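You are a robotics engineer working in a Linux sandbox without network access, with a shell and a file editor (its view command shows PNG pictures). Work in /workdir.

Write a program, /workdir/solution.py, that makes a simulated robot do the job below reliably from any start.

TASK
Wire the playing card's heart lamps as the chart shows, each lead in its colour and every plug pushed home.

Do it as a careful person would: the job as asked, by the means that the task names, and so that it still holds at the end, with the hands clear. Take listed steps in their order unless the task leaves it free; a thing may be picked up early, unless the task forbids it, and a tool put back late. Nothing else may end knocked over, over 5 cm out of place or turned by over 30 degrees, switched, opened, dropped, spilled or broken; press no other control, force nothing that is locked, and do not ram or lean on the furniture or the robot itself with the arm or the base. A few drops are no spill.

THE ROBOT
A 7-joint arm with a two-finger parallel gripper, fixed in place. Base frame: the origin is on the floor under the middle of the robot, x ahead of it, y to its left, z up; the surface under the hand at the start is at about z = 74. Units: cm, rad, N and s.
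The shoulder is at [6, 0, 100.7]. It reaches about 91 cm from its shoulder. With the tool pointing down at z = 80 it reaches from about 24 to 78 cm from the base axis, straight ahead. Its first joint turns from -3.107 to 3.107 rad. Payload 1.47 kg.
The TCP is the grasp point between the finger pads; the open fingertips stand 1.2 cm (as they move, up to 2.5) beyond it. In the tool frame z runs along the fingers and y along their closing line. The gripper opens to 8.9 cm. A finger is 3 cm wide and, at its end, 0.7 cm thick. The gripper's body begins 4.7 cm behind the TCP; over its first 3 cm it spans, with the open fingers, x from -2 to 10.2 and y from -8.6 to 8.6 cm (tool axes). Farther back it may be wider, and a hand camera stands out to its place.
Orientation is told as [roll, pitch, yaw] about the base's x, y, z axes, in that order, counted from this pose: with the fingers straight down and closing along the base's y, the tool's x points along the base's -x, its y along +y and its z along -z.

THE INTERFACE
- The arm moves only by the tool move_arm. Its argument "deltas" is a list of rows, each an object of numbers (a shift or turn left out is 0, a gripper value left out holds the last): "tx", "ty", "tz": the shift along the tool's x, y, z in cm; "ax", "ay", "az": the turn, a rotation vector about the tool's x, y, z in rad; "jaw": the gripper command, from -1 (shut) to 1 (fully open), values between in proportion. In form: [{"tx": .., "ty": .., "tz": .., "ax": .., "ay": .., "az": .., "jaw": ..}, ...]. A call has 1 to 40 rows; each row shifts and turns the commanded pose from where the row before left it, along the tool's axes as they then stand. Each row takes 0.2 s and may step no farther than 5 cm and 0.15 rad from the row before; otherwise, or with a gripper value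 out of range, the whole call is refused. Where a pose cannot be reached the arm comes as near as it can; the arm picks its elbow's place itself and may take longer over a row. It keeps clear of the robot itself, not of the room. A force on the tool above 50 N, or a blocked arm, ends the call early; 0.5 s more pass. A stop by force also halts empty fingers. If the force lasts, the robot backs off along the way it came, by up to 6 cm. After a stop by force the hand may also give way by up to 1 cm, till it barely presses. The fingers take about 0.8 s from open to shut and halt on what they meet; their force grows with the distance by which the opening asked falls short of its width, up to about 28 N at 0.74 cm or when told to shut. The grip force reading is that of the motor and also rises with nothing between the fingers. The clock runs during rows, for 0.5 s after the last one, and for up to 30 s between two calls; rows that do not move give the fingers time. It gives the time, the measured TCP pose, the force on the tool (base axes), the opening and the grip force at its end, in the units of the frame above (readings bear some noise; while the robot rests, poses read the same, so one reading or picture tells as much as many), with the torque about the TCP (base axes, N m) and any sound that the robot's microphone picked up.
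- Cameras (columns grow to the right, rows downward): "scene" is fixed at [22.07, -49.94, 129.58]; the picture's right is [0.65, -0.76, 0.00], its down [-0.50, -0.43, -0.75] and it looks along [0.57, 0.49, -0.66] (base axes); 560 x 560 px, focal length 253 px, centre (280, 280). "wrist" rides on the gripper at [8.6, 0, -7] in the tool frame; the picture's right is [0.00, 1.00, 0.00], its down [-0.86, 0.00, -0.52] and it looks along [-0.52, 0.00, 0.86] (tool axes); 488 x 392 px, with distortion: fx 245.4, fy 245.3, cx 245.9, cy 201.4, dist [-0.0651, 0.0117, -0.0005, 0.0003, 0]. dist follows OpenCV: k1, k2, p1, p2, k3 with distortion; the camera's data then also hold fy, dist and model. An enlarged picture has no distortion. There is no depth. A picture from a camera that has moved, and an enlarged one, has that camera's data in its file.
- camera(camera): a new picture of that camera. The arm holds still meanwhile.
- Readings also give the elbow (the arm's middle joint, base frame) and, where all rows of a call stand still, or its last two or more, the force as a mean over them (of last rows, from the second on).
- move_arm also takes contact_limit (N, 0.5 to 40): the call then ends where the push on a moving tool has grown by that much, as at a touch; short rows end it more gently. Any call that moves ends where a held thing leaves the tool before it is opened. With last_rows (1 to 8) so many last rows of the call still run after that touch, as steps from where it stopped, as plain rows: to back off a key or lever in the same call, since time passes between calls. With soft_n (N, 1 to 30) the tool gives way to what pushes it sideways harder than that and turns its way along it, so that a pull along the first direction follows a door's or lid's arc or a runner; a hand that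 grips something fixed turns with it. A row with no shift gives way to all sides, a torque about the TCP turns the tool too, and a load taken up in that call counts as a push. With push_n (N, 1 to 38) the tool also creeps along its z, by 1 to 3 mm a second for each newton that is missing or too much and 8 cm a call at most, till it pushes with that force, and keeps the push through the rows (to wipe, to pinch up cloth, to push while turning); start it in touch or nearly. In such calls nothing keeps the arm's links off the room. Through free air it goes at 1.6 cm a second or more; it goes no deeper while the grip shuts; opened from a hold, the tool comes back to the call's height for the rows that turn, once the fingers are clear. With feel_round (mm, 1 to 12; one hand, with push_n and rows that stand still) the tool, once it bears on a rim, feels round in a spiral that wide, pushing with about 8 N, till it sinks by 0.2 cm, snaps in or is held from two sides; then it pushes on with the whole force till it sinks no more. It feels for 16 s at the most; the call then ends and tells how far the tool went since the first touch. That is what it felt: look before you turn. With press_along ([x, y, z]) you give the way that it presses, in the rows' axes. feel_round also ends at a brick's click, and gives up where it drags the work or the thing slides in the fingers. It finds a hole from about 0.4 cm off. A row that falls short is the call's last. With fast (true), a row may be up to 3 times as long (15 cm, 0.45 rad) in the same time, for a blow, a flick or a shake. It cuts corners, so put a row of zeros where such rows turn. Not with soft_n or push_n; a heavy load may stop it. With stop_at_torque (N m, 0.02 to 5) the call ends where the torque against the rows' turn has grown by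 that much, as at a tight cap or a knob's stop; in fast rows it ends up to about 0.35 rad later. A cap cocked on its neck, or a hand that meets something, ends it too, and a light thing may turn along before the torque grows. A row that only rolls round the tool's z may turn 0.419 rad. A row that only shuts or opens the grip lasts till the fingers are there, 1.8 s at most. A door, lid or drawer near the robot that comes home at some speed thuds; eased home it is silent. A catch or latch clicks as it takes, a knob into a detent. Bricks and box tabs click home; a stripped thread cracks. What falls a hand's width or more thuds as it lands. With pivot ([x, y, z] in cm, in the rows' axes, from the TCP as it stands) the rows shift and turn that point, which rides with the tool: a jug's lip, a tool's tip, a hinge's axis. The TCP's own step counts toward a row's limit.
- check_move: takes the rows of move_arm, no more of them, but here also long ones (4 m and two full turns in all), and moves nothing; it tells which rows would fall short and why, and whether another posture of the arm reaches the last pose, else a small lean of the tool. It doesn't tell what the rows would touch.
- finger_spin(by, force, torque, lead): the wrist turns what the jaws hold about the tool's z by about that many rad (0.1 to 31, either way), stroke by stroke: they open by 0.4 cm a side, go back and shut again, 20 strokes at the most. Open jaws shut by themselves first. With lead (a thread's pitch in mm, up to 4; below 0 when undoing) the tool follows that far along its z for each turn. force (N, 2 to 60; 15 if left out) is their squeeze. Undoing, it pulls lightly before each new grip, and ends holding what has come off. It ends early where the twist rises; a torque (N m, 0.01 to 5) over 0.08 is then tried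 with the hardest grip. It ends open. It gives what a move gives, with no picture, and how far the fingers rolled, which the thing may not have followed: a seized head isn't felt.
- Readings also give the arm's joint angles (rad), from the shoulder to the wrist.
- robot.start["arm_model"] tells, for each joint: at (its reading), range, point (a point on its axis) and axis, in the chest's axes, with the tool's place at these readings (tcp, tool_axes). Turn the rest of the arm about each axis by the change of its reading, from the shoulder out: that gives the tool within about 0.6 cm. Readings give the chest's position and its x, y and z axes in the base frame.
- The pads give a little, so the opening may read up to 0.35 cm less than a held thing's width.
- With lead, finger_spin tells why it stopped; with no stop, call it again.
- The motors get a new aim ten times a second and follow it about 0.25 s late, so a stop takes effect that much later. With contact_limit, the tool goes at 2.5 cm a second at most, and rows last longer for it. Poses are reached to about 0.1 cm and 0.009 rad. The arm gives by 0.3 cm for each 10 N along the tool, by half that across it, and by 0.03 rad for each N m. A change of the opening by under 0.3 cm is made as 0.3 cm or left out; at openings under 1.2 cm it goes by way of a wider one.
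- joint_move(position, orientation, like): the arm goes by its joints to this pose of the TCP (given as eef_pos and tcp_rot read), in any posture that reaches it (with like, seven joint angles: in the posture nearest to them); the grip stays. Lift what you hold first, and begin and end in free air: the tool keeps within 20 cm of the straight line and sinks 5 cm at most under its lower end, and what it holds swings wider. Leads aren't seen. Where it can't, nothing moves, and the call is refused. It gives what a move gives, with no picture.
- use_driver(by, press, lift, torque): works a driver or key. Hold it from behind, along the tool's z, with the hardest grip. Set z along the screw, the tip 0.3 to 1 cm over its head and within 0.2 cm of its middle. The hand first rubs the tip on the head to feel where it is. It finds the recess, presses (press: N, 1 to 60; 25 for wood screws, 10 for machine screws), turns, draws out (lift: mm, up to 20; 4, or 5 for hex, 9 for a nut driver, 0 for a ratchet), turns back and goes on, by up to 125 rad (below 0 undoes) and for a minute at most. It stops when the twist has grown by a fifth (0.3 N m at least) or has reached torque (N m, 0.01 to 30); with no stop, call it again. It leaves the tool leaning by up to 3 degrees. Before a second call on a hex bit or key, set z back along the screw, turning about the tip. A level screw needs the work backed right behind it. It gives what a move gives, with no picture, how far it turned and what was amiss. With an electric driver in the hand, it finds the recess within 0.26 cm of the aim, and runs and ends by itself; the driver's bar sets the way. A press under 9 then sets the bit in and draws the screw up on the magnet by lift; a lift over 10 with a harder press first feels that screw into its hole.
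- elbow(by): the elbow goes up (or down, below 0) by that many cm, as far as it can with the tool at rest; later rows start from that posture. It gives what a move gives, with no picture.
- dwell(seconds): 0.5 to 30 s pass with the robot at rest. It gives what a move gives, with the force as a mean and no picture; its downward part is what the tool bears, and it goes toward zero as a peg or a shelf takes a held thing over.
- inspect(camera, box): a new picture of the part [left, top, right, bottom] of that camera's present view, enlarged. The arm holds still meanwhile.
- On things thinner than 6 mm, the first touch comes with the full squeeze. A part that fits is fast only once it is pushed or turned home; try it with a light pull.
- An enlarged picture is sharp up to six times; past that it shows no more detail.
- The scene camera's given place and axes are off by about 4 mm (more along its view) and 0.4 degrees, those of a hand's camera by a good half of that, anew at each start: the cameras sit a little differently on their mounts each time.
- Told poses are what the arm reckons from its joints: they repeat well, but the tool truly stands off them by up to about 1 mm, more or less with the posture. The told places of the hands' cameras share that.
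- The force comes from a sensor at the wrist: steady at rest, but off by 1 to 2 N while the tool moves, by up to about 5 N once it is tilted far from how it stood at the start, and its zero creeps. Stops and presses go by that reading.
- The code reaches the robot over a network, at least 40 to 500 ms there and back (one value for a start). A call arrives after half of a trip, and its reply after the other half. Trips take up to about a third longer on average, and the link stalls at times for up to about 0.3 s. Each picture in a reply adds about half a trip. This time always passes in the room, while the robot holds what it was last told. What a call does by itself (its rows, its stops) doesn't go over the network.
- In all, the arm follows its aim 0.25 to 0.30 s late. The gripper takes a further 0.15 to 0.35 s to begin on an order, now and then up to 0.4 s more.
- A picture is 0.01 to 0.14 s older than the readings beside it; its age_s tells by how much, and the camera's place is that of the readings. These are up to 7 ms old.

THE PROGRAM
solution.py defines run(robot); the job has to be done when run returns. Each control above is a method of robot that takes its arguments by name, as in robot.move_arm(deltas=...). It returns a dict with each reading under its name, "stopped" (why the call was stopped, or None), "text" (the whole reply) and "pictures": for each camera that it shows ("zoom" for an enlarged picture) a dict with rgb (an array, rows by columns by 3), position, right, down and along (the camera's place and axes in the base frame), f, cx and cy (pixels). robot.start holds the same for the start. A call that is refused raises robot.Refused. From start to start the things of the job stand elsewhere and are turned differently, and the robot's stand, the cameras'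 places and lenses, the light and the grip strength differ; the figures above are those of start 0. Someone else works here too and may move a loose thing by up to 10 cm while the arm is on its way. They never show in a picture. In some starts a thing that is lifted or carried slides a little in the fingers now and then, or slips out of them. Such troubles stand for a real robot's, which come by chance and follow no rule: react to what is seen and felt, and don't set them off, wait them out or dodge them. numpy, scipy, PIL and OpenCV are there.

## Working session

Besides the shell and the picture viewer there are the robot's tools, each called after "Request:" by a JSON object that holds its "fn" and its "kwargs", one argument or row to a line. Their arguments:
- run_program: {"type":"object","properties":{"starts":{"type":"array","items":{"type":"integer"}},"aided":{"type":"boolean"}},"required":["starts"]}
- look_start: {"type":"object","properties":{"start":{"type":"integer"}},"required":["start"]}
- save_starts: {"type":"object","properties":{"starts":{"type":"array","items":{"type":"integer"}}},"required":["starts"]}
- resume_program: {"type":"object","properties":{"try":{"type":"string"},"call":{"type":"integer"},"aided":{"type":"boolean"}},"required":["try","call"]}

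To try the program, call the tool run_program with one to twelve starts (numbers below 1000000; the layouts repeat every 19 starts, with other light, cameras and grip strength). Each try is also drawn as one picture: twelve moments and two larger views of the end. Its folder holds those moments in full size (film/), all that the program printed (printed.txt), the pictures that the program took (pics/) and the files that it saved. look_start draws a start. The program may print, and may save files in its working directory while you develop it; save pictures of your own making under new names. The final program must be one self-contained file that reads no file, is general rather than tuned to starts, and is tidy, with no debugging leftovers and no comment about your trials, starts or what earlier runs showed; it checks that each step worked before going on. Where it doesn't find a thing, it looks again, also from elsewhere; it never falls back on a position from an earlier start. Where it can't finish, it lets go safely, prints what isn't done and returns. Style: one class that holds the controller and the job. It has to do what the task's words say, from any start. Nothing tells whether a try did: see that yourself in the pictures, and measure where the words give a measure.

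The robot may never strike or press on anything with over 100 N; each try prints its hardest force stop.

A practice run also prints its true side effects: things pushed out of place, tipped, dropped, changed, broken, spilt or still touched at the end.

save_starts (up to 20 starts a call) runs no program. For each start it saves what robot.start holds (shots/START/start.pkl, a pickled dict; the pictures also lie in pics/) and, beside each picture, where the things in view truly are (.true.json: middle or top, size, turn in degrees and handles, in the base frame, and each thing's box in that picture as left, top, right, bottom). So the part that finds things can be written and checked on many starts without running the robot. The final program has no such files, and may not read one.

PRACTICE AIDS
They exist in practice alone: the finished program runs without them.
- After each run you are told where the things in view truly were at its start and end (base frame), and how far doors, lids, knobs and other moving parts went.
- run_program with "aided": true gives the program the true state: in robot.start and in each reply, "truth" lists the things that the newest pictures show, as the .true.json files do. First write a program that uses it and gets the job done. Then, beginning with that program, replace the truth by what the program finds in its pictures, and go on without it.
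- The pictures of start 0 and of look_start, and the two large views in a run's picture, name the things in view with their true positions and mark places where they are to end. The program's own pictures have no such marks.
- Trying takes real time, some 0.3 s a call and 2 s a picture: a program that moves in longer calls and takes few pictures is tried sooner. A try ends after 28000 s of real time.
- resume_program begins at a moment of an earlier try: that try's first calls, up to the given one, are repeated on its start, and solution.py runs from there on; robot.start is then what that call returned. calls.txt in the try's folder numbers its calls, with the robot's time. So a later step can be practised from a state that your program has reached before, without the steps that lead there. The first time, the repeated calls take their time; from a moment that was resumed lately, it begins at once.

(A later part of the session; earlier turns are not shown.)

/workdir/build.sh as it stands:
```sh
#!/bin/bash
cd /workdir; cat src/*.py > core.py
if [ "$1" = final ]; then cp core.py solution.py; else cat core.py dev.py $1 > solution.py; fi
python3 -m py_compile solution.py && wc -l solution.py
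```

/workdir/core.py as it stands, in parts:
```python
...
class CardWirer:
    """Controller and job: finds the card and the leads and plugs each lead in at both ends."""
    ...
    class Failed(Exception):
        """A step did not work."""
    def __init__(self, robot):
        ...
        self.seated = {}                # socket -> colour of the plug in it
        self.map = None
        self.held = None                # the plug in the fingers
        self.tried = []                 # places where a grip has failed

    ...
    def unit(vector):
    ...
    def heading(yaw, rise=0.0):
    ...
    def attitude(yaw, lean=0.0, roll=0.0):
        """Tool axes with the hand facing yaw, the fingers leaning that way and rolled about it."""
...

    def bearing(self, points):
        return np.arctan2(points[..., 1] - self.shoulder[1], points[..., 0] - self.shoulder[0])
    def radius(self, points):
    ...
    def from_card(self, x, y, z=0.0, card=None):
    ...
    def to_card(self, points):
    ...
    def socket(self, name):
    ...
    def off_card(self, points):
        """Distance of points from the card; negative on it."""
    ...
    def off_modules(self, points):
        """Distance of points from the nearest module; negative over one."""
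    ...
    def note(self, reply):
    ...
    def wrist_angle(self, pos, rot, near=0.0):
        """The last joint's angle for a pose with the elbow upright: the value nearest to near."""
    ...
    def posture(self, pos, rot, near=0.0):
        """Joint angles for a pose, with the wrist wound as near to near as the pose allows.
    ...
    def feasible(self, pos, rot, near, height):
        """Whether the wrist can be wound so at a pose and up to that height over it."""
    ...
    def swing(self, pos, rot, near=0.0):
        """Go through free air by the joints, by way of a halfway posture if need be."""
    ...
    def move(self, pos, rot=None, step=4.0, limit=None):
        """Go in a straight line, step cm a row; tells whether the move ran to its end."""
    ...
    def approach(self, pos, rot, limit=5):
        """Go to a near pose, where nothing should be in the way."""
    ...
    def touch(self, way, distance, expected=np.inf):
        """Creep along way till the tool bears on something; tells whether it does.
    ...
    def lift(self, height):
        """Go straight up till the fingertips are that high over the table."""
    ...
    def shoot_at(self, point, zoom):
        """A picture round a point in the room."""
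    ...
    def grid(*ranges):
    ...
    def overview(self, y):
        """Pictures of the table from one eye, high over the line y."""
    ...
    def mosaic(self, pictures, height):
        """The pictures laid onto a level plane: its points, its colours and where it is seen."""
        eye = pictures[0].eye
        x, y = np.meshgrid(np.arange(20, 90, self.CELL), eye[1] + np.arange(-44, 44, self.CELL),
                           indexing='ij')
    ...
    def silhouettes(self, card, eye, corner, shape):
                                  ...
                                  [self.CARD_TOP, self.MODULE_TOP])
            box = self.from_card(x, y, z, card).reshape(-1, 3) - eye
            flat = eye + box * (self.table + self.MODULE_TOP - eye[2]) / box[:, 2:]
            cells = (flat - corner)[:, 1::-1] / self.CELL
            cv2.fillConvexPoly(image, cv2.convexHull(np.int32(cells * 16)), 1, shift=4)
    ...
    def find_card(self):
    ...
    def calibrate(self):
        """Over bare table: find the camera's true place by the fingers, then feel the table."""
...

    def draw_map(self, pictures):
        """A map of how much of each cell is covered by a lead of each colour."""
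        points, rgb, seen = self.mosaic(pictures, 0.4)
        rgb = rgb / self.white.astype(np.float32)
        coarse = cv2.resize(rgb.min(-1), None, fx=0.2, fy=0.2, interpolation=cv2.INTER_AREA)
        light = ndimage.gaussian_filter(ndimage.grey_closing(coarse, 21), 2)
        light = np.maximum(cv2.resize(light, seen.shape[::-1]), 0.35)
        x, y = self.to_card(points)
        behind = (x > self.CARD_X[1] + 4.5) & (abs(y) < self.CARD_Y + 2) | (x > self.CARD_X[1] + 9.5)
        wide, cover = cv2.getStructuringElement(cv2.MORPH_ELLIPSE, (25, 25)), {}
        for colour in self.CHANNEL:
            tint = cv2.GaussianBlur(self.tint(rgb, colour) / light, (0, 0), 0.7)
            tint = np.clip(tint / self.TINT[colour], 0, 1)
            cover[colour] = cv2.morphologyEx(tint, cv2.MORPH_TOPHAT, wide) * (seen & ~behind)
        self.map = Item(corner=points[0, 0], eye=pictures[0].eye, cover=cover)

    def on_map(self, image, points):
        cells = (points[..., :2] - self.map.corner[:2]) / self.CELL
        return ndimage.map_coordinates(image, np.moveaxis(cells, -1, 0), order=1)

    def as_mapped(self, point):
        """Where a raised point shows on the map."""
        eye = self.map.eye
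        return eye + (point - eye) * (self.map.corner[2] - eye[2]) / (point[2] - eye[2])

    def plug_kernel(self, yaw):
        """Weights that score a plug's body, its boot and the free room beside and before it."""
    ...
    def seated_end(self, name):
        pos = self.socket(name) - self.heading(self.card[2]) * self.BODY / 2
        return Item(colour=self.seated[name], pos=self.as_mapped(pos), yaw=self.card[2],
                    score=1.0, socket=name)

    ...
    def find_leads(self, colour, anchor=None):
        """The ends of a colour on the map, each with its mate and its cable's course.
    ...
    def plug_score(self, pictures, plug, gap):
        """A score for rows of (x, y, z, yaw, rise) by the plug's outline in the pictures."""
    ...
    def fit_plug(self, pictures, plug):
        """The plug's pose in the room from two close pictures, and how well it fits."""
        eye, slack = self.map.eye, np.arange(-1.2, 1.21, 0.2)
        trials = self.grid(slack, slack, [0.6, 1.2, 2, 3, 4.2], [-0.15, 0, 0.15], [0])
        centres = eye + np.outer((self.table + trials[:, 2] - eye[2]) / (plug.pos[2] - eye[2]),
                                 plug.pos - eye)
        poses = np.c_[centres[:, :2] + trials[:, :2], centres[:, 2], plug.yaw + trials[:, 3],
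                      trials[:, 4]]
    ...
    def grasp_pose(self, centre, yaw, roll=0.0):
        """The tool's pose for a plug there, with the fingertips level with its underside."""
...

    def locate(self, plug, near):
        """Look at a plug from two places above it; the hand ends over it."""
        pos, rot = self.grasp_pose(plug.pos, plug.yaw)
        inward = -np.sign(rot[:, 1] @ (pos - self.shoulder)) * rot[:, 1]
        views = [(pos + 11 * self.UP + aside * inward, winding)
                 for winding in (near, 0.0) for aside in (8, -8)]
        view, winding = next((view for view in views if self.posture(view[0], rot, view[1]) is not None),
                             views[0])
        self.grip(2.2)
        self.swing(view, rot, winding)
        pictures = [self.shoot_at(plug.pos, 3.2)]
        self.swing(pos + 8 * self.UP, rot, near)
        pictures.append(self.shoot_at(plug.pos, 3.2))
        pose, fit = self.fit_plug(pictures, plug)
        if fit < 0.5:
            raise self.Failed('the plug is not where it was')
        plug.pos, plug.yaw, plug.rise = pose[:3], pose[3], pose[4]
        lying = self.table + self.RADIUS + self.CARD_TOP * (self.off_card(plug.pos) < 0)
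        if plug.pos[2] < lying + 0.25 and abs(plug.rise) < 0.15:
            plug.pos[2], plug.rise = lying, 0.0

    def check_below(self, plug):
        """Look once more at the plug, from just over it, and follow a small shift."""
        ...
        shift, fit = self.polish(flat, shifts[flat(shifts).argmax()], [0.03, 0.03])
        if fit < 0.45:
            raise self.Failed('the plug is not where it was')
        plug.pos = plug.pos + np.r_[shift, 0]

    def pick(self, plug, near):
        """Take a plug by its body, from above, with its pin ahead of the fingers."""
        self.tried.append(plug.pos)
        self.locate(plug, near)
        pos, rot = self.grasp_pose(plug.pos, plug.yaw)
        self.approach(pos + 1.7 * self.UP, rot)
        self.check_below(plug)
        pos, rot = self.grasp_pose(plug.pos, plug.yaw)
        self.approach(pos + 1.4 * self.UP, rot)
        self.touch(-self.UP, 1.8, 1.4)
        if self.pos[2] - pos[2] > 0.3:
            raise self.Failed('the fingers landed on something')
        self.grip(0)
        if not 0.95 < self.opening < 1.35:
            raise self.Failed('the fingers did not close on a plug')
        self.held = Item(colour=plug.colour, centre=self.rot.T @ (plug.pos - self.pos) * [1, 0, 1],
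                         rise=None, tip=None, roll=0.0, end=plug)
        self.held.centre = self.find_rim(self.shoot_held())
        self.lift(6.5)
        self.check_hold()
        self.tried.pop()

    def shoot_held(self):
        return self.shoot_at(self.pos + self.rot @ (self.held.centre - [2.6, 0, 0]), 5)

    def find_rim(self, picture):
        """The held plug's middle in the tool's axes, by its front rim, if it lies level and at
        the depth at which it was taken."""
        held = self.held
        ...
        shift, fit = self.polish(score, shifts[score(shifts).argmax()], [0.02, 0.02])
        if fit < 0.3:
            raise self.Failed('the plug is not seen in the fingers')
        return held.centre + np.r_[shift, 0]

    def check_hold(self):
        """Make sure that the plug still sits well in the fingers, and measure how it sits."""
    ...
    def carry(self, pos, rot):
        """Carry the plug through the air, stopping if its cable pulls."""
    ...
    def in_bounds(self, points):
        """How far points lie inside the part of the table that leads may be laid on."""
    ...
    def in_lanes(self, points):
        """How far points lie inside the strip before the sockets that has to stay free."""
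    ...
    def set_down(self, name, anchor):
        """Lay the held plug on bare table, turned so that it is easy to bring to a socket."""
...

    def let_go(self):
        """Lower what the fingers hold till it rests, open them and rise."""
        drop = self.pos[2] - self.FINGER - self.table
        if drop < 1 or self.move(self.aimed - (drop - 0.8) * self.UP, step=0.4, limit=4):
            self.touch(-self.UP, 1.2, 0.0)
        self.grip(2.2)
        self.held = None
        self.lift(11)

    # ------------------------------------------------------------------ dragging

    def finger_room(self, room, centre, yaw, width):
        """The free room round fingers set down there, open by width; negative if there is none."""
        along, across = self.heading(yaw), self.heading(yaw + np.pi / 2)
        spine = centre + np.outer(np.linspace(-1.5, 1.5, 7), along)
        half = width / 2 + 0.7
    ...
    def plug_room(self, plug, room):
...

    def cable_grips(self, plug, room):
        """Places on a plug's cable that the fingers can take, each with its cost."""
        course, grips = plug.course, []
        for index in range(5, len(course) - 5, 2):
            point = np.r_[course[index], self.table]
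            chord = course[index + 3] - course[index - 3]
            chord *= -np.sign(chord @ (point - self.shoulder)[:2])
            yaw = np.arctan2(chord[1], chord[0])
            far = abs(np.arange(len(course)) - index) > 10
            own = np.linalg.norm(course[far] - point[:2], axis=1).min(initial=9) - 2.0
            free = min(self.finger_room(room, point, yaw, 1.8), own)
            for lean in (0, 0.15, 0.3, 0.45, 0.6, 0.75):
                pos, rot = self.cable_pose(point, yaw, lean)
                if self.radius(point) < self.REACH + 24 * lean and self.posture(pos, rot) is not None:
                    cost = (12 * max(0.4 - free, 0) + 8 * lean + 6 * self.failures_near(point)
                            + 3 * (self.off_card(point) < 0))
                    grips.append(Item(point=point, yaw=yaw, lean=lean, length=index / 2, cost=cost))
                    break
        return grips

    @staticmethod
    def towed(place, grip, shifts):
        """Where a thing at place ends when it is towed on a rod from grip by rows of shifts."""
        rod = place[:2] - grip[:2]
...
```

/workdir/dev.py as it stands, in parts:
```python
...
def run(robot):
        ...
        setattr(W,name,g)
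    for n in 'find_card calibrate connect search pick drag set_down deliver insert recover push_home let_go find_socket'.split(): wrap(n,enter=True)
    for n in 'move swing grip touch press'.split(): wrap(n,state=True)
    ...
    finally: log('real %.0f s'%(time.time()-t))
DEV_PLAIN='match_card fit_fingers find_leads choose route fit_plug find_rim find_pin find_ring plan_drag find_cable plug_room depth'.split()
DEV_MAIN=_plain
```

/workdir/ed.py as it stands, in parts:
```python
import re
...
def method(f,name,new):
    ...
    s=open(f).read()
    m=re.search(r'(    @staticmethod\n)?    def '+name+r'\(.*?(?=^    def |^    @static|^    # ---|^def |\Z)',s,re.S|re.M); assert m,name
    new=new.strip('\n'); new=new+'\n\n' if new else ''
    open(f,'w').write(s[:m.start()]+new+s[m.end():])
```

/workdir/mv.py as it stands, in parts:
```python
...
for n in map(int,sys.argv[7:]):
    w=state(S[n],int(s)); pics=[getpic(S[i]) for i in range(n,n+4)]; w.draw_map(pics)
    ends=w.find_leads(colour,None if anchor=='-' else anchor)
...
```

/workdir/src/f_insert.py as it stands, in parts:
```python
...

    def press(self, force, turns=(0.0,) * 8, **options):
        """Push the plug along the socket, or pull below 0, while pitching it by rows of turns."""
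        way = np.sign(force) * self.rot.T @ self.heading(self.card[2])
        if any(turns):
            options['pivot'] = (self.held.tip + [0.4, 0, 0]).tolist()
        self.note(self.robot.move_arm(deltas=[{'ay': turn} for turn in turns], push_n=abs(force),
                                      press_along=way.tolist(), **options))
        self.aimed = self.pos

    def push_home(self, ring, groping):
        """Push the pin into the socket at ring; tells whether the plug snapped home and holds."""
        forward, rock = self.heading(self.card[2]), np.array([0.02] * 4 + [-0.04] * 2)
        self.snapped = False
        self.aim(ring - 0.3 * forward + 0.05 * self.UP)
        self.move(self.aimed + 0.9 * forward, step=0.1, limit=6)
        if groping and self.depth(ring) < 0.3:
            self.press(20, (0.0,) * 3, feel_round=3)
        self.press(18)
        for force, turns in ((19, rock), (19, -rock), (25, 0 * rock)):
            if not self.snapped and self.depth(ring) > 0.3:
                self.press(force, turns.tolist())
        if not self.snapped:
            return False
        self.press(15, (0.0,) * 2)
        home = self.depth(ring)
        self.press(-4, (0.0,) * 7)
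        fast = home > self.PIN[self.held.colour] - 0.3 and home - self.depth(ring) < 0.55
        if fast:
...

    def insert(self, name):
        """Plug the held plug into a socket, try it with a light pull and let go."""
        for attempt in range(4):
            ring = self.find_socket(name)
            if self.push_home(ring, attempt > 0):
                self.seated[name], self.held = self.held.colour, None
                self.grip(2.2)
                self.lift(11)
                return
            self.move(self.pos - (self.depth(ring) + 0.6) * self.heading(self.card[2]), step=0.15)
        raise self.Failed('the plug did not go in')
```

View /workdir/tmp/m.png

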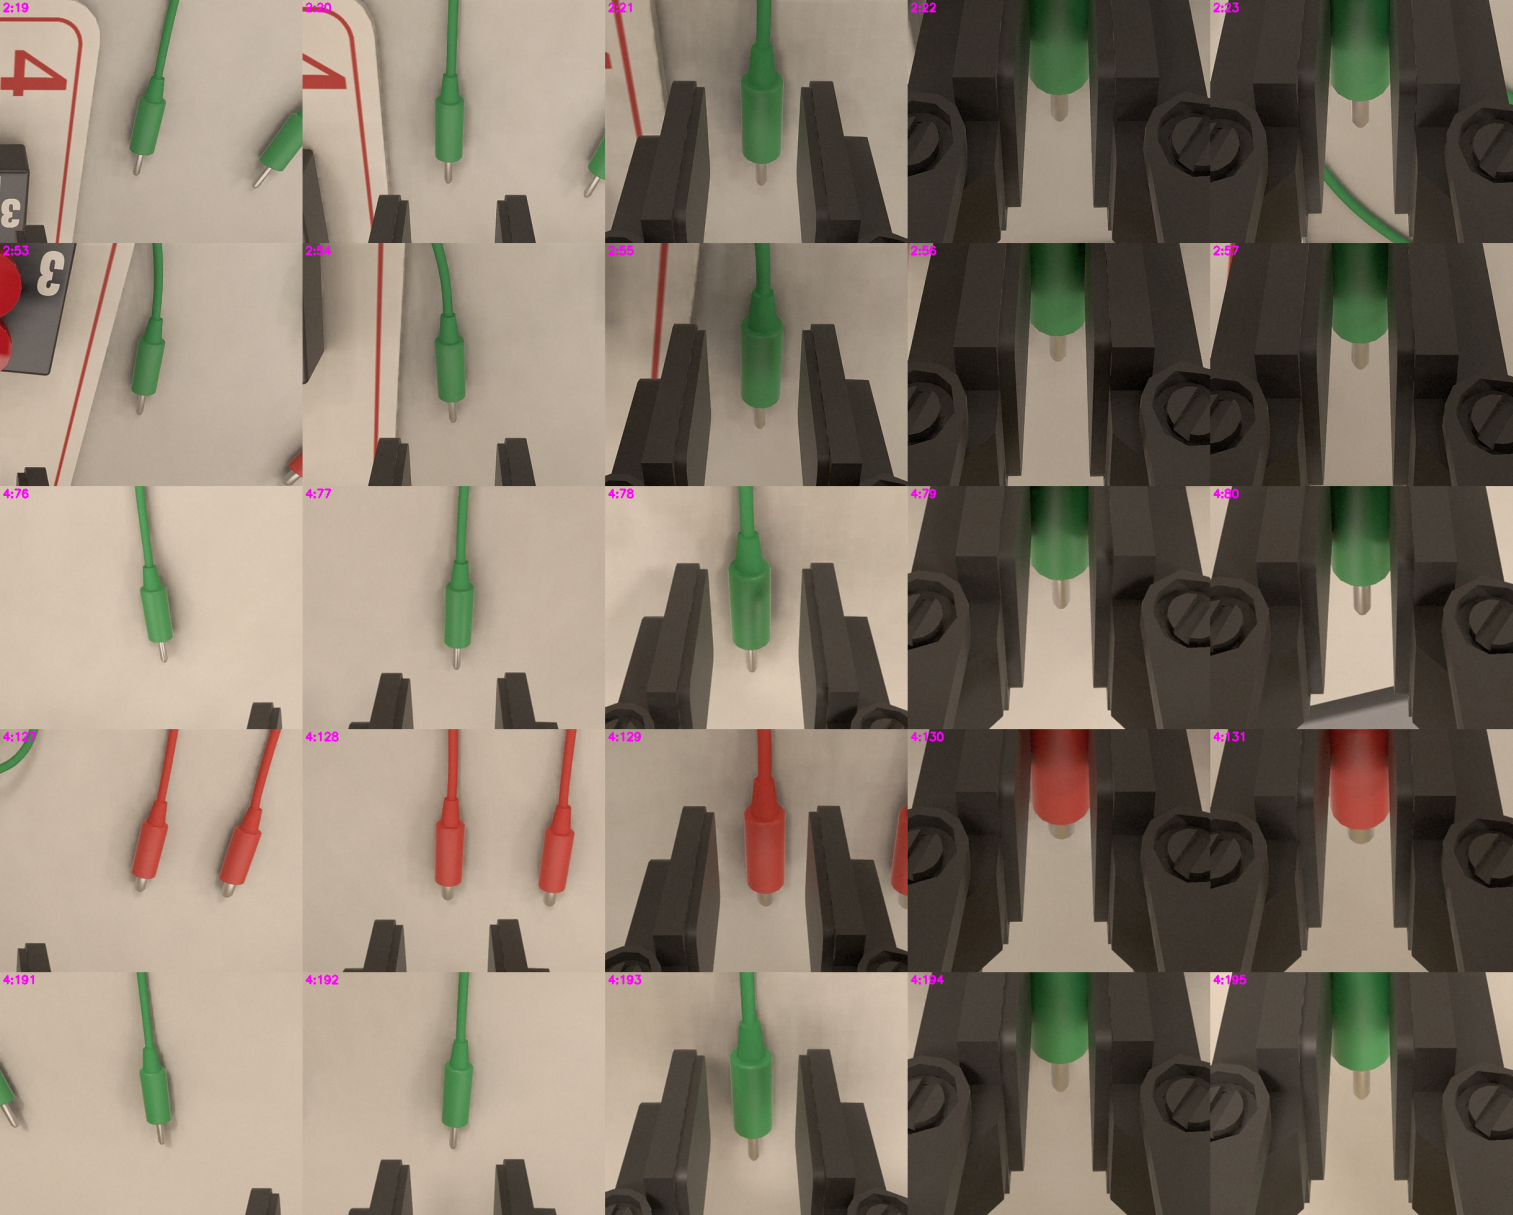

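```bash
cd /workdir && cp -r src src_019 && python3 - <<'E'
from ed import *
# ---- map
sub(C,"np.arange(20, 90, self.CELL)","np.arange(20, 98, self.CELL)")
method(D,'draw_map','''
    def draw_map(self, pictures):
        """A map of how much of each cell is covered by a lead of each colour.

        The chart behind the card is left out, and so are patches wider than plugs.
        """
        points, rgb, seen = self.mosaic(pictures, 0.4)
        rgb, eye = rgb / self.white.astype(np.float32), pictures[0].eye
        coarse = cv2.resize(rgb.min(-1), None, fx=0.2, fy=0.2, interpolation=cv2.INTER_AREA)
        light = ndimage.gaussian_filter(ndimage.grey_closing(coarse, 21), 2)
        light = np.maximum(cv2.resize(light, seen.shape[::-1]), 0.35)
        (x, y), (eye_x, eye_y) = self.to_card(points), self.to_card(eye)
        front = self.CARD_X[1] + 4.5
        passing = eye_y + (y - eye_y) * (front - eye_x) / (np.maximum(x, front) - eye_x)
        seen &= (x < front) | (np.minimum(abs(y), abs(passing)) > self.CARD_Y + 2)
        lamps = self.off_modules(points + 0.1 * (eye - points)) < 0.5
        disc, cover = cv2.getStructuringElement(cv2.MORPH_ELLIPSE, (25, 25)), {}
        for colour in self.CHANNEL:
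            tint = cv2.GaussianBlur(self.tint(rgb, colour) / light, (0, 0), 0.7)
            tint = np.clip(tint / self.TINT[colour], 0, 1)
            narrow, wide = (cv2.morphologyEx(tint, cv2.MORPH_TOPHAT, shape)
                            for shape in (disc, np.ones((35, 35))))
            cover[colour] = np.where(lamps, narrow, wide) * seen
        self.map = Item(corner=points[0, 0], eye=eye, cover=cover)
''')
# ---- picking
method(E,'locate','''
    def locate(self, plug, near):
        """Look at a plug from two places above it; tells whether it lies flat."""
        pos, rot = self.grasp_pose(plug.pos, plug.yaw)
        inward = -np.sign(rot[:, 1] @ (pos - self.shoulder)) * rot[:, 1]
        views = [(pos + 11 * self.UP + aside * inward, rot, winding)
                 for winding in (near, 0.0) for aside in (8, -8)]
        self.grip(2.2)
        self.swing(*next((view for view in views if self.posture(*view) is not None), views[0]))
        pictures = [self.shoot_at(plug.pos, 3.2)]
        self.swing(pos + 8 * self.UP, rot, near)
        pictures.append(self.shoot_at(plug.pos, 3.2))
        pose, fit = self.fit_plug(pictures, plug)
        if fit < 0.45:
            raise self.Failed('the plug is not where it was')
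        plug.pos, plug.yaw, plug.rise = pose[:3], pose[3], pose[4]
        lying = self.table + self.RADIUS + self.CARD_TOP * (self.off_card(plug.pos) < 0)
        flat = plug.pos[2] < lying + 0.9
        if flat:
            plug.pos, plug.rise = self.on_level(pictures[1].eye, plug.pos, lying), 0.0
        return flat
''')
sub(D,'''    def as_mapped(self, point):
        """Where a raised point shows on the map."""
        eye = self.map.eye
        return eye + (point - eye) * (self.map.corner[2] - eye[2]) / (point[2] - eye[2])

''','')
sub(D,'''        return Item(colour=self.seated[name], pos=self.as_mapped(pos), yaw=self.card[2],
                    score=1.0, socket=name)''','''        return Item(colour=self.seated[name], yaw=self.card[2], score=1.0, socket=name,
                    pos=self.on_level(self.map.eye, pos, self.map.corner[2]))''')
sub(A,'''    def bearing(self, points):''','''    @staticmethod
    def on_level(eye, points, z):
        """Where the rays from an eye through points meet the level z."""
        return eye + (points - eye) * ((z - eye[2]) / (points[..., 2] - eye[2]))[..., None]

    def bearing(self, points):''')
sub(C,'''            box = self.from_card(x, y, z, card).reshape(-1, 3) - eye
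            flat = eye + box * (self.table + self.MODULE_TOP - eye[2]) / box[:, 2:]
''','''            box = self.from_card(x, y, z, card).reshape(-1, 3)
            flat = self.on_level(eye, box, self.table + self.MODULE_TOP)
''')
sub(E,'''        eye, slack = self.map.eye, np.arange(-1.2, 1.21, 0.2)
        trials = self.grid(slack, slack, [0.6, 1.2, 2, 3, 4.2], [-0.15, 0, 0.15], [0])
        centres = eye + np.outer((self.table + trials[:, 2] - eye[2]) / (plug.pos[2] - eye[2]),
                                 plug.pos - eye)
''','''        slack = np.arange(-1.2, 1.21, 0.2)
        trials = self.grid(slack, slack, [0.6, 1.2, 2, 3, 4.2], [-0.15, 0, 0.15], [0])
        centres = self.on_level(self.map.eye, plug.pos, self.table + trials[:, 2])
''')
sub(E,"        if fit < 0.45:\n            raise self.Failed('the plug is not where it was')\n        plug.pos = plug.pos + np.r_[shift, 0]","        if fit < 0.3:\n            raise self.Failed('the plug is not where it was')\n        plug.pos = plug.pos + np.r_[shift, 0]")
method(E,'pick','''
    def pick(self, plug, near):
        """Take a plug by its body, from above, with its pin ahead of the fingers.

        Tells whether the grip is square enough for plugging in.
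        """
        self.tried.append(plug.pos)
        flat = self.locate(plug, near)
        pos, rot = self.grasp_pose(plug.pos, plug.yaw)
        self.approach(pos + 1.7 * self.UP, rot)
        self.check_below(plug)
        pos, rot = self.grasp_pose(plug.pos, plug.yaw)
        self.approach(pos + 1.4 * self.UP, rot)
        self.touch(-self.UP, 1.8, 1.4)
        short = self.pos[2] - pos[2]
        if short > 0.45:
            raise self.Failed('the fingers landed on something')
        self.grip(0)
        if not 0.95 < self.opening < 1.35:
            raise self.Failed('the fingers did not close on a plug')
        self.held = Item(colour=plug.colour, centre=self.rot.T @ (plug.pos - self.pos) * [1, 0, 1],
                         rise=None, tip=None, roll=0.0, end=plug)
        self.held.centre = self.find_rim(self.shoot_held())
        self.lift(6.5)
        self.check_hold()
        self.tried.pop()
        return flat and abs(short) < 0.17
''')
method(E,'let_go','''
    def let_go(self):
        """Lower what the fingers hold till it rests, open them and rise.

        Over a module the fingers stay clear of its lamp or button.
        """
        drop = self.pos[2] - self.FINGER - self.table
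        if drop > 2.5 and self.off_modules(self.pos) < 2.2:
            self.move(self.aimed - max(drop - 5.5, 0) * self.UP, step=0.4, limit=4)
        elif drop < 1 or self.move(self.aimed - (drop - 0.8) * self.UP, step=0.4, limit=4):
            self.touch(-self.UP, 1.2, 0.0)
        self.grip(2.2)
        self.held = None
        self.lift(11)
''')
# ---- dragging
method(E,'cable_grips','''
    def cable_grips(self, plug, room):
        """Places on a plug's cable that the fingers can take, each with its cost."""
        course, grips = plug.course, []
        cover = ndimage.maximum_filter(self.map.cover[plug.colour], 3)
        for index in range(5, len(course) - 5, 2):
            point = np.r_[course[index], self.table]
            chord = course[index + 3] - course[index - 3]
            chord *= -np.sign(chord @ (point - self.shoulder)[:2])
            yaw = np.arctan2(chord[1], chord[0])
            along, across = abs(self.heading([yaw, yaw + np.pi / 2])[:, :2] @ (course - point[:2]).T)
            own = np.maximum(along - 1.5, abs(across - 1.33) - 0.38).min() - 0.35
            free = min(self.finger_room(room, point, yaw, 1.8), own)
            cost = (12 * max(0.4 - free, 0) + 6 * self.failures_near(point)
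                    + 3 * (self.off_card(point) < 0) + 40 * (self.on_map(cover, point[None])[0] < 0.4))
            for lean in np.arange(0, 0.8, 0.15):
                pos, rot = self.cable_pose(point, yaw, lean)
                if self.radius(point) < self.REACH + 24 * lean and self.feasible(pos, rot, 0, 9):
                    grips.append(Item(point=point, yaw=yaw, lean=lean, length=index / 2,
                                      cost=cost + 8 * lean))
                    break
        return grips
''')
method(E,'plan_drag','''
    def plan_drag(self, plug, socket, hoist):
        """Where to take a plug's cable and how to shift it so that the plug comes to lie free."""
        room, mate, plans = self.room(plug), plug.mate, []
        ways = self.grid(np.arange(-np.pi, np.pi, 0.15), np.arange(6, 40, 2))
        shifts = self.heading(ways[:, 0]) * ways[:, 1:]
        free = self.room() if hoist else room
        for grip in self.cable_grips(plug, room):
            goal, rest = grip.point + shifts, self.CABLE - grip.length
            cost = (grip.cost + 0.06 * ways[:, 1] + 3 * np.maximum(-self.in_bounds(goal), 0)
                    + np.maximum(self.in_lanes(goal), 0) + np.maximum(self.radius(goal) - 62, 0))
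            if mate and mate.socket:
                taut = np.linalg.norm(goal - self.socket(mate.socket), axis=1) - rest
                cost += 3 * np.maximum(taut, 0) + 0.15 * grip.length
            if hoist:
                places = [plug.pos + shifts]
                cost += 0.5 * grip.length + np.maximum(1 - self.off_card(goal), 0)
            else:
                ends = [plug, mate] if mate and not mate.socket else [plug]
                places = [self.towed(end.pos, grip.point, shifts) for end in ends]
                pull = np.mean([self.unit(grip.point - end.pos) for end in ends], 0)
                cost += 5 * (1 - shifts @ pull / ways[:, 1])
                cost += 0.1 * abs(grip.length - rest) * (len(ends) - 1)
                for share in (0.25, 0.5, 0.75, 1):
                    cost += np.maximum(1 - self.off_card(grip.point + share * shifts), 0) / 2
            cost += np.mean([self.lying_cost(place, goal, free, socket) for place in places], 0)
            plans.append((cost.min(), grip, shifts[cost.argmin()]))
        if not plans:
            raise self.Failed('the lead is out of reach')
        return min(plans, key=lambda plan: plan[0])[1:]

    def lying_cost(self, places, grips, room, socket):
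        """How unfit rows of places are for a plug whose cable runs there from grips."""
        free = np.minimum(self.on_map(room, places), self.off_card(places) - 1)
        legs = np.array([self.on_map(room, grips + share * (places - grips))
                         for share in (0, 0.25, 0.5, 0.75)])
        return (2.5 * np.maximum(4 - free, 0) + 1.5 * np.maximum(self.radius(places) - 64, 0)
                + np.maximum(self.in_lanes(places), 0) + 3 * np.maximum(1 - self.in_bounds(places), 0)
                + 0.4 * np.maximum(2 - legs, 0).sum(0)
                + 0.04 * np.linalg.norm(places - self.socket(socket), axis=1))
''')
method(E,'drag','''
    def take_cable(self, grip, colour):
        """Close the fingers on a cable, looking twice on the way down."""
        self.tried.append(grip.point)
        self.grip(1.9)
        pos, rot = self.cable_pose(grip.point, grip.yaw, grip.lean)
        self.swing(pos + 9 * self.UP, rot)
        for height in (1.5, 1.1):
            self.find_cable(self.shoot_at(grip.point, 3), grip, colour)
            pos, rot = self.cable_pose(grip.point, grip.yaw, grip.lean)
            self.approach(pos + height * self.UP, rot)
        self.touch(-self.UP, 1.6, 1.1)
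        self.grip(0)
        if not 0.1 < self.opening < 0.6:
            raise self.Failed('the fingers did not close on a cable')

    def drag(self, plug, socket, hoist):
        """Tow a lead by its cable till its plug lies free and within reach.

        A hoisted plug leaves the table on the way, so that other leads slide off it.
        """
        grip, shift = self.plan_drag(plug, socket, hoist)
        self.take_cable(grip, plug.colour)
        if hoist:
            height = min(grip.length + 8, 22)
            if plug.mate and plug.mate.socket:
                span = np.linalg.norm([grip.point, plug.pos + shift] - self.socket(plug.mate.socket), axis=1)
                height = min(height, max((self.CABLE - grip.length) ** 2 - span.max() ** 2, 64) ** 0.5)
            trail = 0.8 * (plug.pos - grip.point) * [1, 1, 0]
            path = [height * self.UP, height * self.UP + shift + trail, 1.6 * self.UP + shift]
        else:
            passed = grip.point + np.outer(np.linspace(0, 1, 12), shift)
            height = 5.5 if self.off_modules(passed).min() < 2.5 else 1.6
            path = [height * self.UP, height * self.UP + shift]
        start = self.aimed
        if all(self.move(start + point, step=1.5, limit=6) for point in path) and self.opening > 0.1:
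            self.tried.pop()
        self.let_go()
''')
# ---- plugging in
method(F,'push_home','''
    def push_home(self, ring, groping):
        """Push the pin into the socket at ring; tells whether it snapped home at its full depth."""
        forward, length = self.heading(self.card[2]), self.PIN[self.held.colour]
        rock = np.array([0.02] * 4 + [-0.04] * 2)
        self.snapped = False
        self.aim(ring - 0.3 * forward + 0.05 * self.UP)
        self.move(self.aimed + 0.9 * forward, step=0.1, limit=6)
        if groping and self.depth(ring) < 0.3:
            self.press(20, (0.0,) * 3, feel_round=3)
        self.press(18)
        for force, turns in ((19, rock), (19, -rock), (25, 0 * rock)):
            if not self.snapped and 0.3 < self.depth(ring) < length + 0.3:
                self.press(force, turns.tolist())
        if self.snapped:
            self.press(18, (0.0,) * 3)
        return self.snapped and self.depth(ring) > length - 0.3
''')
method(F,'press','''
    def press(self, force, turns=(0.0,) * 8, **options):
        """Push the plug along the socket, while pitching it about its pin by rows of turns."""
        way = self.rot.T @ self.heading(self.card[2])
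        if any(turns):
            options['pivot'] = (self.held.tip + [0.4, 0, 0]).tolist()
        self.note(self.robot.move_arm(deltas=[{'ay': turn} for turn in turns], push_n=force,
                                      press_along=way.tolist(), **options))
        self.aimed = self.pos
        if self.opening < 0.9:
            raise self.Failed('the plug slipped out')

    def release(self):
        """Take the push off a seated plug, open the fingers and rise."""
        self.move(self.pos - 0.17 * self.heading(self.card[2]))
        self.held = None
        self.grip(2.2)
        self.lift(11)
''')
method(F,'insert','''
    def insert(self, name):
        """Plug the held plug into a socket and let go."""
        for attempt in range(4):
            ring = self.find_socket(name)
            if self.push_home(ring, attempt > 0):
                self.seated[name], self.felt[name] = self.held.colour, ring
                self.release()
                return
            self.move(self.pos - (self.depth(ring) + 0.6) * self.heading(self.card[2]), step=0.15)
        raise self.Failed('the plug did not go in')

    def stand_out(self, name):
        """How far the plug in a socket is seen to stand out from home; None if none is there."""
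        forward, left = self.heading(self.card[2] + np.array([0, np.pi / 2]))
        plug = Item(colour=self.seated[name], pos=self.felt[name] - forward * self.BODY / 2)
        shifts = self.grid(np.arange(-0.2, 1.3, 0.05), np.arange(-0.3, 0.31, 0.05))
        poses = np.c_[plug.pos + shifts @ [-forward, left], np.tile([self.card[2], 0], (len(shifts), 1))]
        rot, seen = self.attitude(np.pi, -0.5), []
        for aside in (0, 6, -6):
            self.swing(plug.pos + 23 * self.UP - 2 * forward + aside * left - rot @ self.EYE, rot)
            fits = self.plug_score([self.shoot_at(plug.pos, 4)], plug, 0.09)(poses)
            if fits.max() > 0.2:
                home = fits[shifts[:, 0] < 0.28].max()
                seen.append(shifts[fits.argmax(), 0] if fits.max() > home + 0.08 else 0.0)
                if not seen[-1]:
                    break
        return min(seen, default=None)

    def reseat(self, name, gap):
        """Take hold of a plug that stands out of its socket and push it home again."""
        centre = self.felt[name] - (self.BODY / 2 + gap) * self.heading(self.card[2])
        pos, rot = self.grasp_pose(centre, self.card[2])
        self.grip(2.2)
        self.swing(pos + 9 * self.UP, rot)
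        self.approach(pos, rot)
        self.grip(0)
        self.press(22)
        self.release()
''')
sub(A,"        self.map = None\n","        self.felt = {}                  # socket -> its place as felt and seen from close by\n        self.map = None\n")
E
cat > src/g_job.py <<'E'
    # ------------------------------------------------------------------ the job

    def entry(self, name, start=None):
        """How to come before a socket with a plug: the tool's pose, its roll and its winding.

        The hand rolls about the plug where the wrist alone would not turn far enough.
        """
        centre = self.socket(name) - 5.1 * self.heading(self.card[2])
        wound = self.wound(*self.grasp_pose(centre, self.card[2]), start)
        roll = np.sign(wound) * np.clip((abs(wound) - 3.25) / 1.5, 0, 0.24)
        return *self.grasp_pose(centre, self.card[2], roll), roll, wound

    def route(self, plug, name):
        """How to wind the wrist for taking a plug, and whether it then gets to the socket."""
        pos, rot = self.grasp_pose(plug.pos, plug.yaw)
        natural = self.wrist_angle(pos, rot)
        routes = []
        for near in (natural, natural - 2 * np.pi * np.sign(natural)):
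            goal, level, _, wound = self.entry(name, (pos, rot, near))
            if (self.feasible(pos, rot, near, 8) and self.feasible(goal, level, wound, 5.2)
                    and self.feasible(goal + 3.7 * self.heading(self.card[2]), level, wound, 0)):
                routes.append((max(abs(near) + 0.1, abs(wound)), near))
        return (min(routes)[1], True) if routes else (natural, False)

    def trouble(self, plug, name):
        """How hard it is to bring a loose lead to a socket by this one of its plugs."""
        room = self.room(plug)
        cost = (3 * (self.plug_room(plug, room) < 0) + self.failures_near(plug.pos)
                + 8 * (self.on_map(room, plug.course) < 0.6).mean())
        if not plug.mate:
            return cost + 20
        aside = self.socket(name)[1] - (plug.pos[1] + plug.mate.pos[1]) / 2
        headings = np.unwrap(np.arctan2(*np.diff(plug.course, axis=0).T[::-1]))
        crossing = (headings[-1] - headings[0]) * aside < 0
        return cost + 2 * (self.plug_room(plug.mate, room) < 0) + 0.05 * abs(aside) + 0.8 * crossing

    def choose(self, colour, name, anchor, guess):
        """The plug on the map to take next, or None; with guess, one that is less plain to see."""
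        ends = self.find_leads(colour, anchor)
        loose = [end for end in ends if not end.socket]
        if not anchor:
            return min((end for end in loose if end.mate or guess),
                       key=lambda end: self.trouble(end, name), default=None)
        seated = ends[-1]
        single = [end for end in loose if not end.mate
                  and np.linalg.norm(end.pos - seated.pos) < self.CABLE + 8]
        if not seated.mate and len(single) == 1:
            seated.mate, single[0].mate, single[0].margin = single[0], seated, 5.0
        return seated.mate or (self.hidden_end(seated) if guess else None)

    def hidden_end(self, seated):
        """A stand-in for a plug that is not seen: where its cable would end if it ran straight on."""
        course = seated.course
        way = self.unit(course[-1] - course[-2])
        course = np.vstack([course, course[-1] + np.outer(np.arange(1, 81 - len(course)) / 2, way)])
        return Item(colour=seated.colour, pos=np.r_[course[-1], self.table], score=0.0, margin=0.0,
                    yaw=np.arctan2(way[1], way[0]), socket=None, mate=seated, course=course[::-1])

    def search(self, colour, name, anchor, side):
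        """Look for the plug to take next: from over the line y = side, then from elsewhere."""
        middle = self.card[1]
        views = (side, middle - 30 * np.sign(side - middle), middle, side + 8 * np.sign(middle - side))
        for count, y in enumerate(views + (-side,)):
            self.draw_map(self.overview(np.clip(y, -36, 36)))
            plug = self.choose(colour, name, anchor, count >= 3)
            if plug:
                return plug
        raise self.Failed(f'no {colour} plug was found')

    def deliver(self, name, anchor):
        """Carry the held plug to just over the way into a socket."""
        pos, rot, self.held.roll, _ = self.entry(name)
        pos[2], mate = self.pos[2], self.held.end.mate
        if not anchor and mate and np.linalg.norm(mate.pos - pos) > self.CABLE - 4:
            if self.to_card(mate.pos)[1] * self.SOCKETS[name][1] < 0:
                self.carry(self.from_card(-16, self.SOCKETS[name][1] * 0.6, pos[2] - self.table), self.rot)
        self.carry(pos, rot)

    def connect(self, colour, name, anchor, side):
        """Put a plug into a socket: the free end of the lead in anchor, or else a new lead's.

        A plug that is hemmed in or out of reach is towed free first. One that is gripped askew,
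        or may belong to another lead, is laid down in the open and looked at again. Gives the
        line y from over which to look for the lead's other end.
        """
        self.tried, drags, regrips = [], 0, 0
        for _ in range(18):
            try:
                plug = self.search(colour, name, anchor, side)
                side = (2 * plug.pos[1] + plug.mate.pos[1]) / 3 if anchor else plug.pos[1]
                room, reach = self.room(plug), self.REACH - self.radius(plug.pos)
                free = self.plug_room(plug, room) - 0.5 * max(self.failures_near(plug.pos) - 1, 0)
                if not anchor and plug.mate and drags < 2:
                    free = min(free, self.plug_room(plug.mate, room))
                if free < -0.1 * drags or reach < -1 or not plug.score:
                    drags += 1
                    self.drag(plug, name, self.HOIST(drags) and reach > 3 and plug.score > 0)
                    continue
                near, direct = self.route(plug, name)
                square = self.pick(plug, near) and free > -0.3 or regrips > 1
                sure = not anchor or colour != 'green' or plug.margin > 8 - 2 * regrips
                if not (direct and square and sure):
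                    regrips += 1
                    self.set_down(name, anchor)
                    continue
                self.deliver(name, anchor)
                self.insert(name)
                other = plug.mate.pos[1] if plug.mate else side
                return np.clip(other, self.socket(name)[1] - 22, self.socket(name)[1] + 22)
            except (self.Failed, self.robot.Refused) as failure:
                print(f'{name}: {failure}; trying again')
                self.recover(name, anchor)
        raise self.Failed(f'the {colour} lead did not go into {name}')

    HOIST = staticmethod(lambda drags: drags > 2)

    def recover(self, name, anchor):
        """Lay down whatever the fingers hold and rise clear."""
        if self.off_modules(self.pos) < 5 and self.pos[2] < self.table + 6 and self.held:
            self.move(self.pos + 2.3 * self.rot[:, 0], step=0.3, limit=20)
        if self.held and self.opening > 0.9:
            try:
                self.set_down(name, anchor)
            except self.Failed:
                self.let_go()
        self.held = None
        self.grip(2.2)
        self.lift(11)

    def wire(self, colour, first, second):
        """Put a lead into two sockets, or finish one that is in one of them already."""
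        if second in self.seated:
            first, second = second, first
        side = self.card[1] + (30 if self.SOCKETS[first][1] + self.SOCKETS[second][1] >= 0 else -30)
        if first not in self.seated:
            side = self.connect(colour, first, None, side)
        if second not in self.seated:
            self.connect(colour, second, first, side)
            print(f'{colour} lead: {first} to {second}')

    def check_plugs(self):
        """Look at every seated plug, push home one that stands out and strike off one that is gone."""
        self.lift(11)
        self.grip(0)
        for name in [name for name in self.SOCKETS if name in self.seated]:
            gap = self.stand_out(name)
            if gap:
                print(f'{name}: the plug stands out; pushing it home')
                self.reseat(name, gap)
                gap = self.stand_out(name)
            if gap is None:
                print(f'{name}: the plug has come out')
                del self.seated[name]
            elif gap:
                print(f'not done: the plug in {name} does not go home')

    def run(self):
        """Do the whole job; says what is left undone."""
        try:
            self.find_card()
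            self.calibrate()
            self.find_card()
            for _ in range(3):
                for link in self.CHART:
                    try:
                        self.wire(*link)
                    except self.Failed as failure:
                        print(failure)
                self.check_plugs()
                if len(self.seated) == len(self.SOCKETS):
                    break
            self.overview(self.card[1])
        except (self.Failed, self.robot.Refused) as failure:
            print(f'stopped: {failure}')
            self.grip(2.2)
            self.lift(11)
        for colour, first, second in self.CHART:
            if first not in self.seated or second not in self.seated:
                print(f'not done: the {colour} lead from {first} to {second}')


def run(robot):
    CardWirer(robot).run()
E
sed -i "s/'find_card calibrate connect search pick drag set_down deliver insert recover push_home let_go find_socket'/'find_card calibrate connect search pick drag set_down deliver insert recover push_home let_go find_socket stand_out reseat check_plugs'/; s/find_cable plug_room depth'/find_cable plug_room depth locate'/" dev.py; ./build.sh; python3 mv.py 019 5 3 0.6 green "2 IN" 82 88 94 108 122 128; python3 mv.py 019 5 3 0.6 blue - 187 | tail -1
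```

```text
1379 solution.py
82 [([66.7, -49.9], 0.89, True, 5), ([45.1, -41.6], 0.79, True, 5), ([54.9, -18.8], 1.0, False, 0)]
88 [([62.1, -49.8], 0.91, True, 3), ([41.6, -39.2], 0.75, True, 3), ([43.1, -40.6], 0.73, True, 3), ([54.9, -18.9], 1.0, True, 3)]
94 [([56.5, -48.4], 0.91, True, 2), ([37.5, -34.0], 0.74, True, 2), ([54.9, -18.9], 1.0, False, 0)]
108 [([52.6, -46.9], 0.91, True, 2), ([34.1, -29.3], 0.73, True, 2), ([54.9, -19.1], 1.0, False, 0)]
122 [([48.1, -44.5], 0.91, False, 0), ([32.9, -25.5], 0.73, True, 2), ([54.9, -19.2], 1.0, True, 2)]
128 [([45.0, -42.3], 0.9, True, 3), ([33.9, -19.5], 0.73, True, 3), ([35.2, -20.8], 0.72, True, 3), ([54.9, -19.3], 1.0, True, 3)]
187 [([61.6, -31.2], 0.66, True, 17), ([61.3, -32.7], 0.63, True, 17)]
```

```bash
cd /workdir && cat > t25.py <<'E'
from off import *
import re
run=sys.argv[1]
for s in map(int,sys.argv[2:]):
    S=shots(run,s); L=open(f'runs/{run}_start{s}/log.txt').read().split('\n'); k=0
    for l in L:
        m=re.search(r'map from pics \[(\d+)',l)
        if m: n=int(m.group(1))
        m=re.search(r'choose (\w+) (.*?) (None|\d \w+|battery|button)( True| False)? -> (.*)',l)
        if m:
            colour,name,anchor,_,res=m.groups(); anchor=None if anchor=='None' else anchor
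            if res=='None' and k>40: continue
            k+=1
            w=state(S[n],s); w.draw_map([getpic(S[i]) for i in range(n,n+4)])
            got=[]; fl=w.find_leads; w.find_leads=lambda *a: got.append(fl(*a)) or got[-1]
            p=w.choose(colour,name,anchor,False)
            old=None if res=='None' else np.array(eval(re.search(r'pos=(\[.*?\])',res).group(1)))
            singles=[(np.round(e.pos[:2]).tolist(),round(e.score,2)) for e in got[0] if not e.mate and not e.socket]
            same=(p is None and old is None) or (p is not None and old is not None and np.linalg.norm(p.pos-old)<.5)
            swapped=p is not None and old is not None and np.linalg.norm(p.mate.pos-old)<.5
            if not same or singles or (p and anchor and p.margin<12): print(s,n,name,'same' if same else 'mate' if swapped else ('DIFF',old,p and p.pos),singles,p and round(p.margin),flush=True)
E
(python3 t25.py 019 0 1 2 3 4 > tmp/a.txt &  python3 t25.py 019 5 6 7 8 9 > tmp/b.txt; wait); cat tmp/a.txt tmp/b.txt | cut -c1-170
```

```text
0 26 3 IN same [([76.0, 35.0], 0.91), ([78.0, 39.0], 0.89)] 42
1 21 2 OUT mate [] 40
1 32 3 IN same [([64.0, -34.0], 0.93), ([64.0, -38.0], 0.9)] 39
2 26 3 IN same [([78.0, -34.0], 0.85)] 43
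2 32 3 IN same [([78.0, -34.0], 0.86)] 41
2 201 1 IN mate [] 41
3 26 3 IN same [([66.0, 40.0], 0.91)] 41
5 26 3 IN same [([77.0, -35.0], 0.9), ([77.0, -40.0], 0.86)] 35
5 71 2 IN ('DIFF', array([ 34.2 , -40.52,  74.41]), array([ 42.3       , -44.01967484,  74.41      ])) [([34.0, -41.0], 0.81)] 3
5 82 1 OUT ('DIFF', array([ 45.1 , -41.61,  74.41]), None) [] None
5 88 1 OUT same [] 3
5 102 1 OUT same [] 7
5 116 1 OUT same [] 4
5 122 1 OUT same [([48.0, -45.0], 0.91)] 2
5 128 1 OUT same [] 3
5 134 1 OUT same [] 3
5 187 button ('DIFF', None, array([ 61.6      , -31.1682006,  74.41     ])) [] 17
5 195 button ('DIFF', None, array([ 61.5       , -31.36187926,  74.41      ])) [] 26
5 199 button ('DIFF', None, array([ 61.6       , -31.18476122,  74.41      ])) [] 19
5 207 button ('DIFF', None, array([ 61.3       , -31.37107173,  74.41      ])) [] 24
5 211 button ('DIFF', None, array([ 61.6       , -31.17677759,  74.41      ])) [] 18
5 219 button ('DIFF', None, array([ 61.5       , -31.27473961,  74.41      ])) [] 24
5 223 button ('DIFF', None, array([ 61.6      , -31.2416178,  74.41     ])) [] 15
5 231 button ('DIFF', None, array([ 61.5     , -31.304105,  74.41    ])) [] 25
5 235 button ('DIFF', None, array([ 61.6       , -31.24349316,  74.41      ])) [] 17
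5 243 button ('DIFF', None, array([ 61.4       , -31.36063569,  74.41      ])) [] 24
5 247 button ('DIFF', None, array([ 61.5      , -31.2794402,  74.41     ])) [] 18
6 26 3 IN same [([77.0, -34.0], 0.88)] 42
7 32 3 IN same [([68.0, 45.0], 0.94), ([78.0, -33.0], 0.91), ([70.0, 49.0], 0.91)] 43
7 38 3 IN same [([78.0, -32.0], 0.89)] 42
9 26 3 IN same [([77.0, 42.0], 0.93), ([76.0, 38.0], 0.91)] 42
9 217 controller OUT same [] 11
```

```bash
cd /workdir && cat > x3.py <<'E'
CardWirer.HOIST=staticmethod(lambda drags: True)
def DEV_MAIN(robot):
    import zlib
    rng=np.random.default_rng(zlib.crc32(np.asarray(robot.start['pictures']['scene']['rgb']).tobytes()))
    names=list(CardWirer.SOCKETS); faults={names[rng.integers(12)]:0.75}
    if rng.random()<0.5: faults[names[rng.integers(12)]]=2.6
    print('faults',faults)
    w=CardWirer(robot); rel=w.release
    def release():
        name=list(w.seated)[-1]
        second=any(name==b and a in w.seated for _,a,b in w.CHART)
        if name in faults and (faults[name]<1 or second):
            d=faults.pop(name); w.move(w.pos-d*w.heading(w.card[2]),step=0.1); print('fault',name,d,round(w.depth(w.felt[name]),2))
        rel()
    w.release=release; w.run()
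E
./build.sh x3.py
```

```text
1394 solution.py
```

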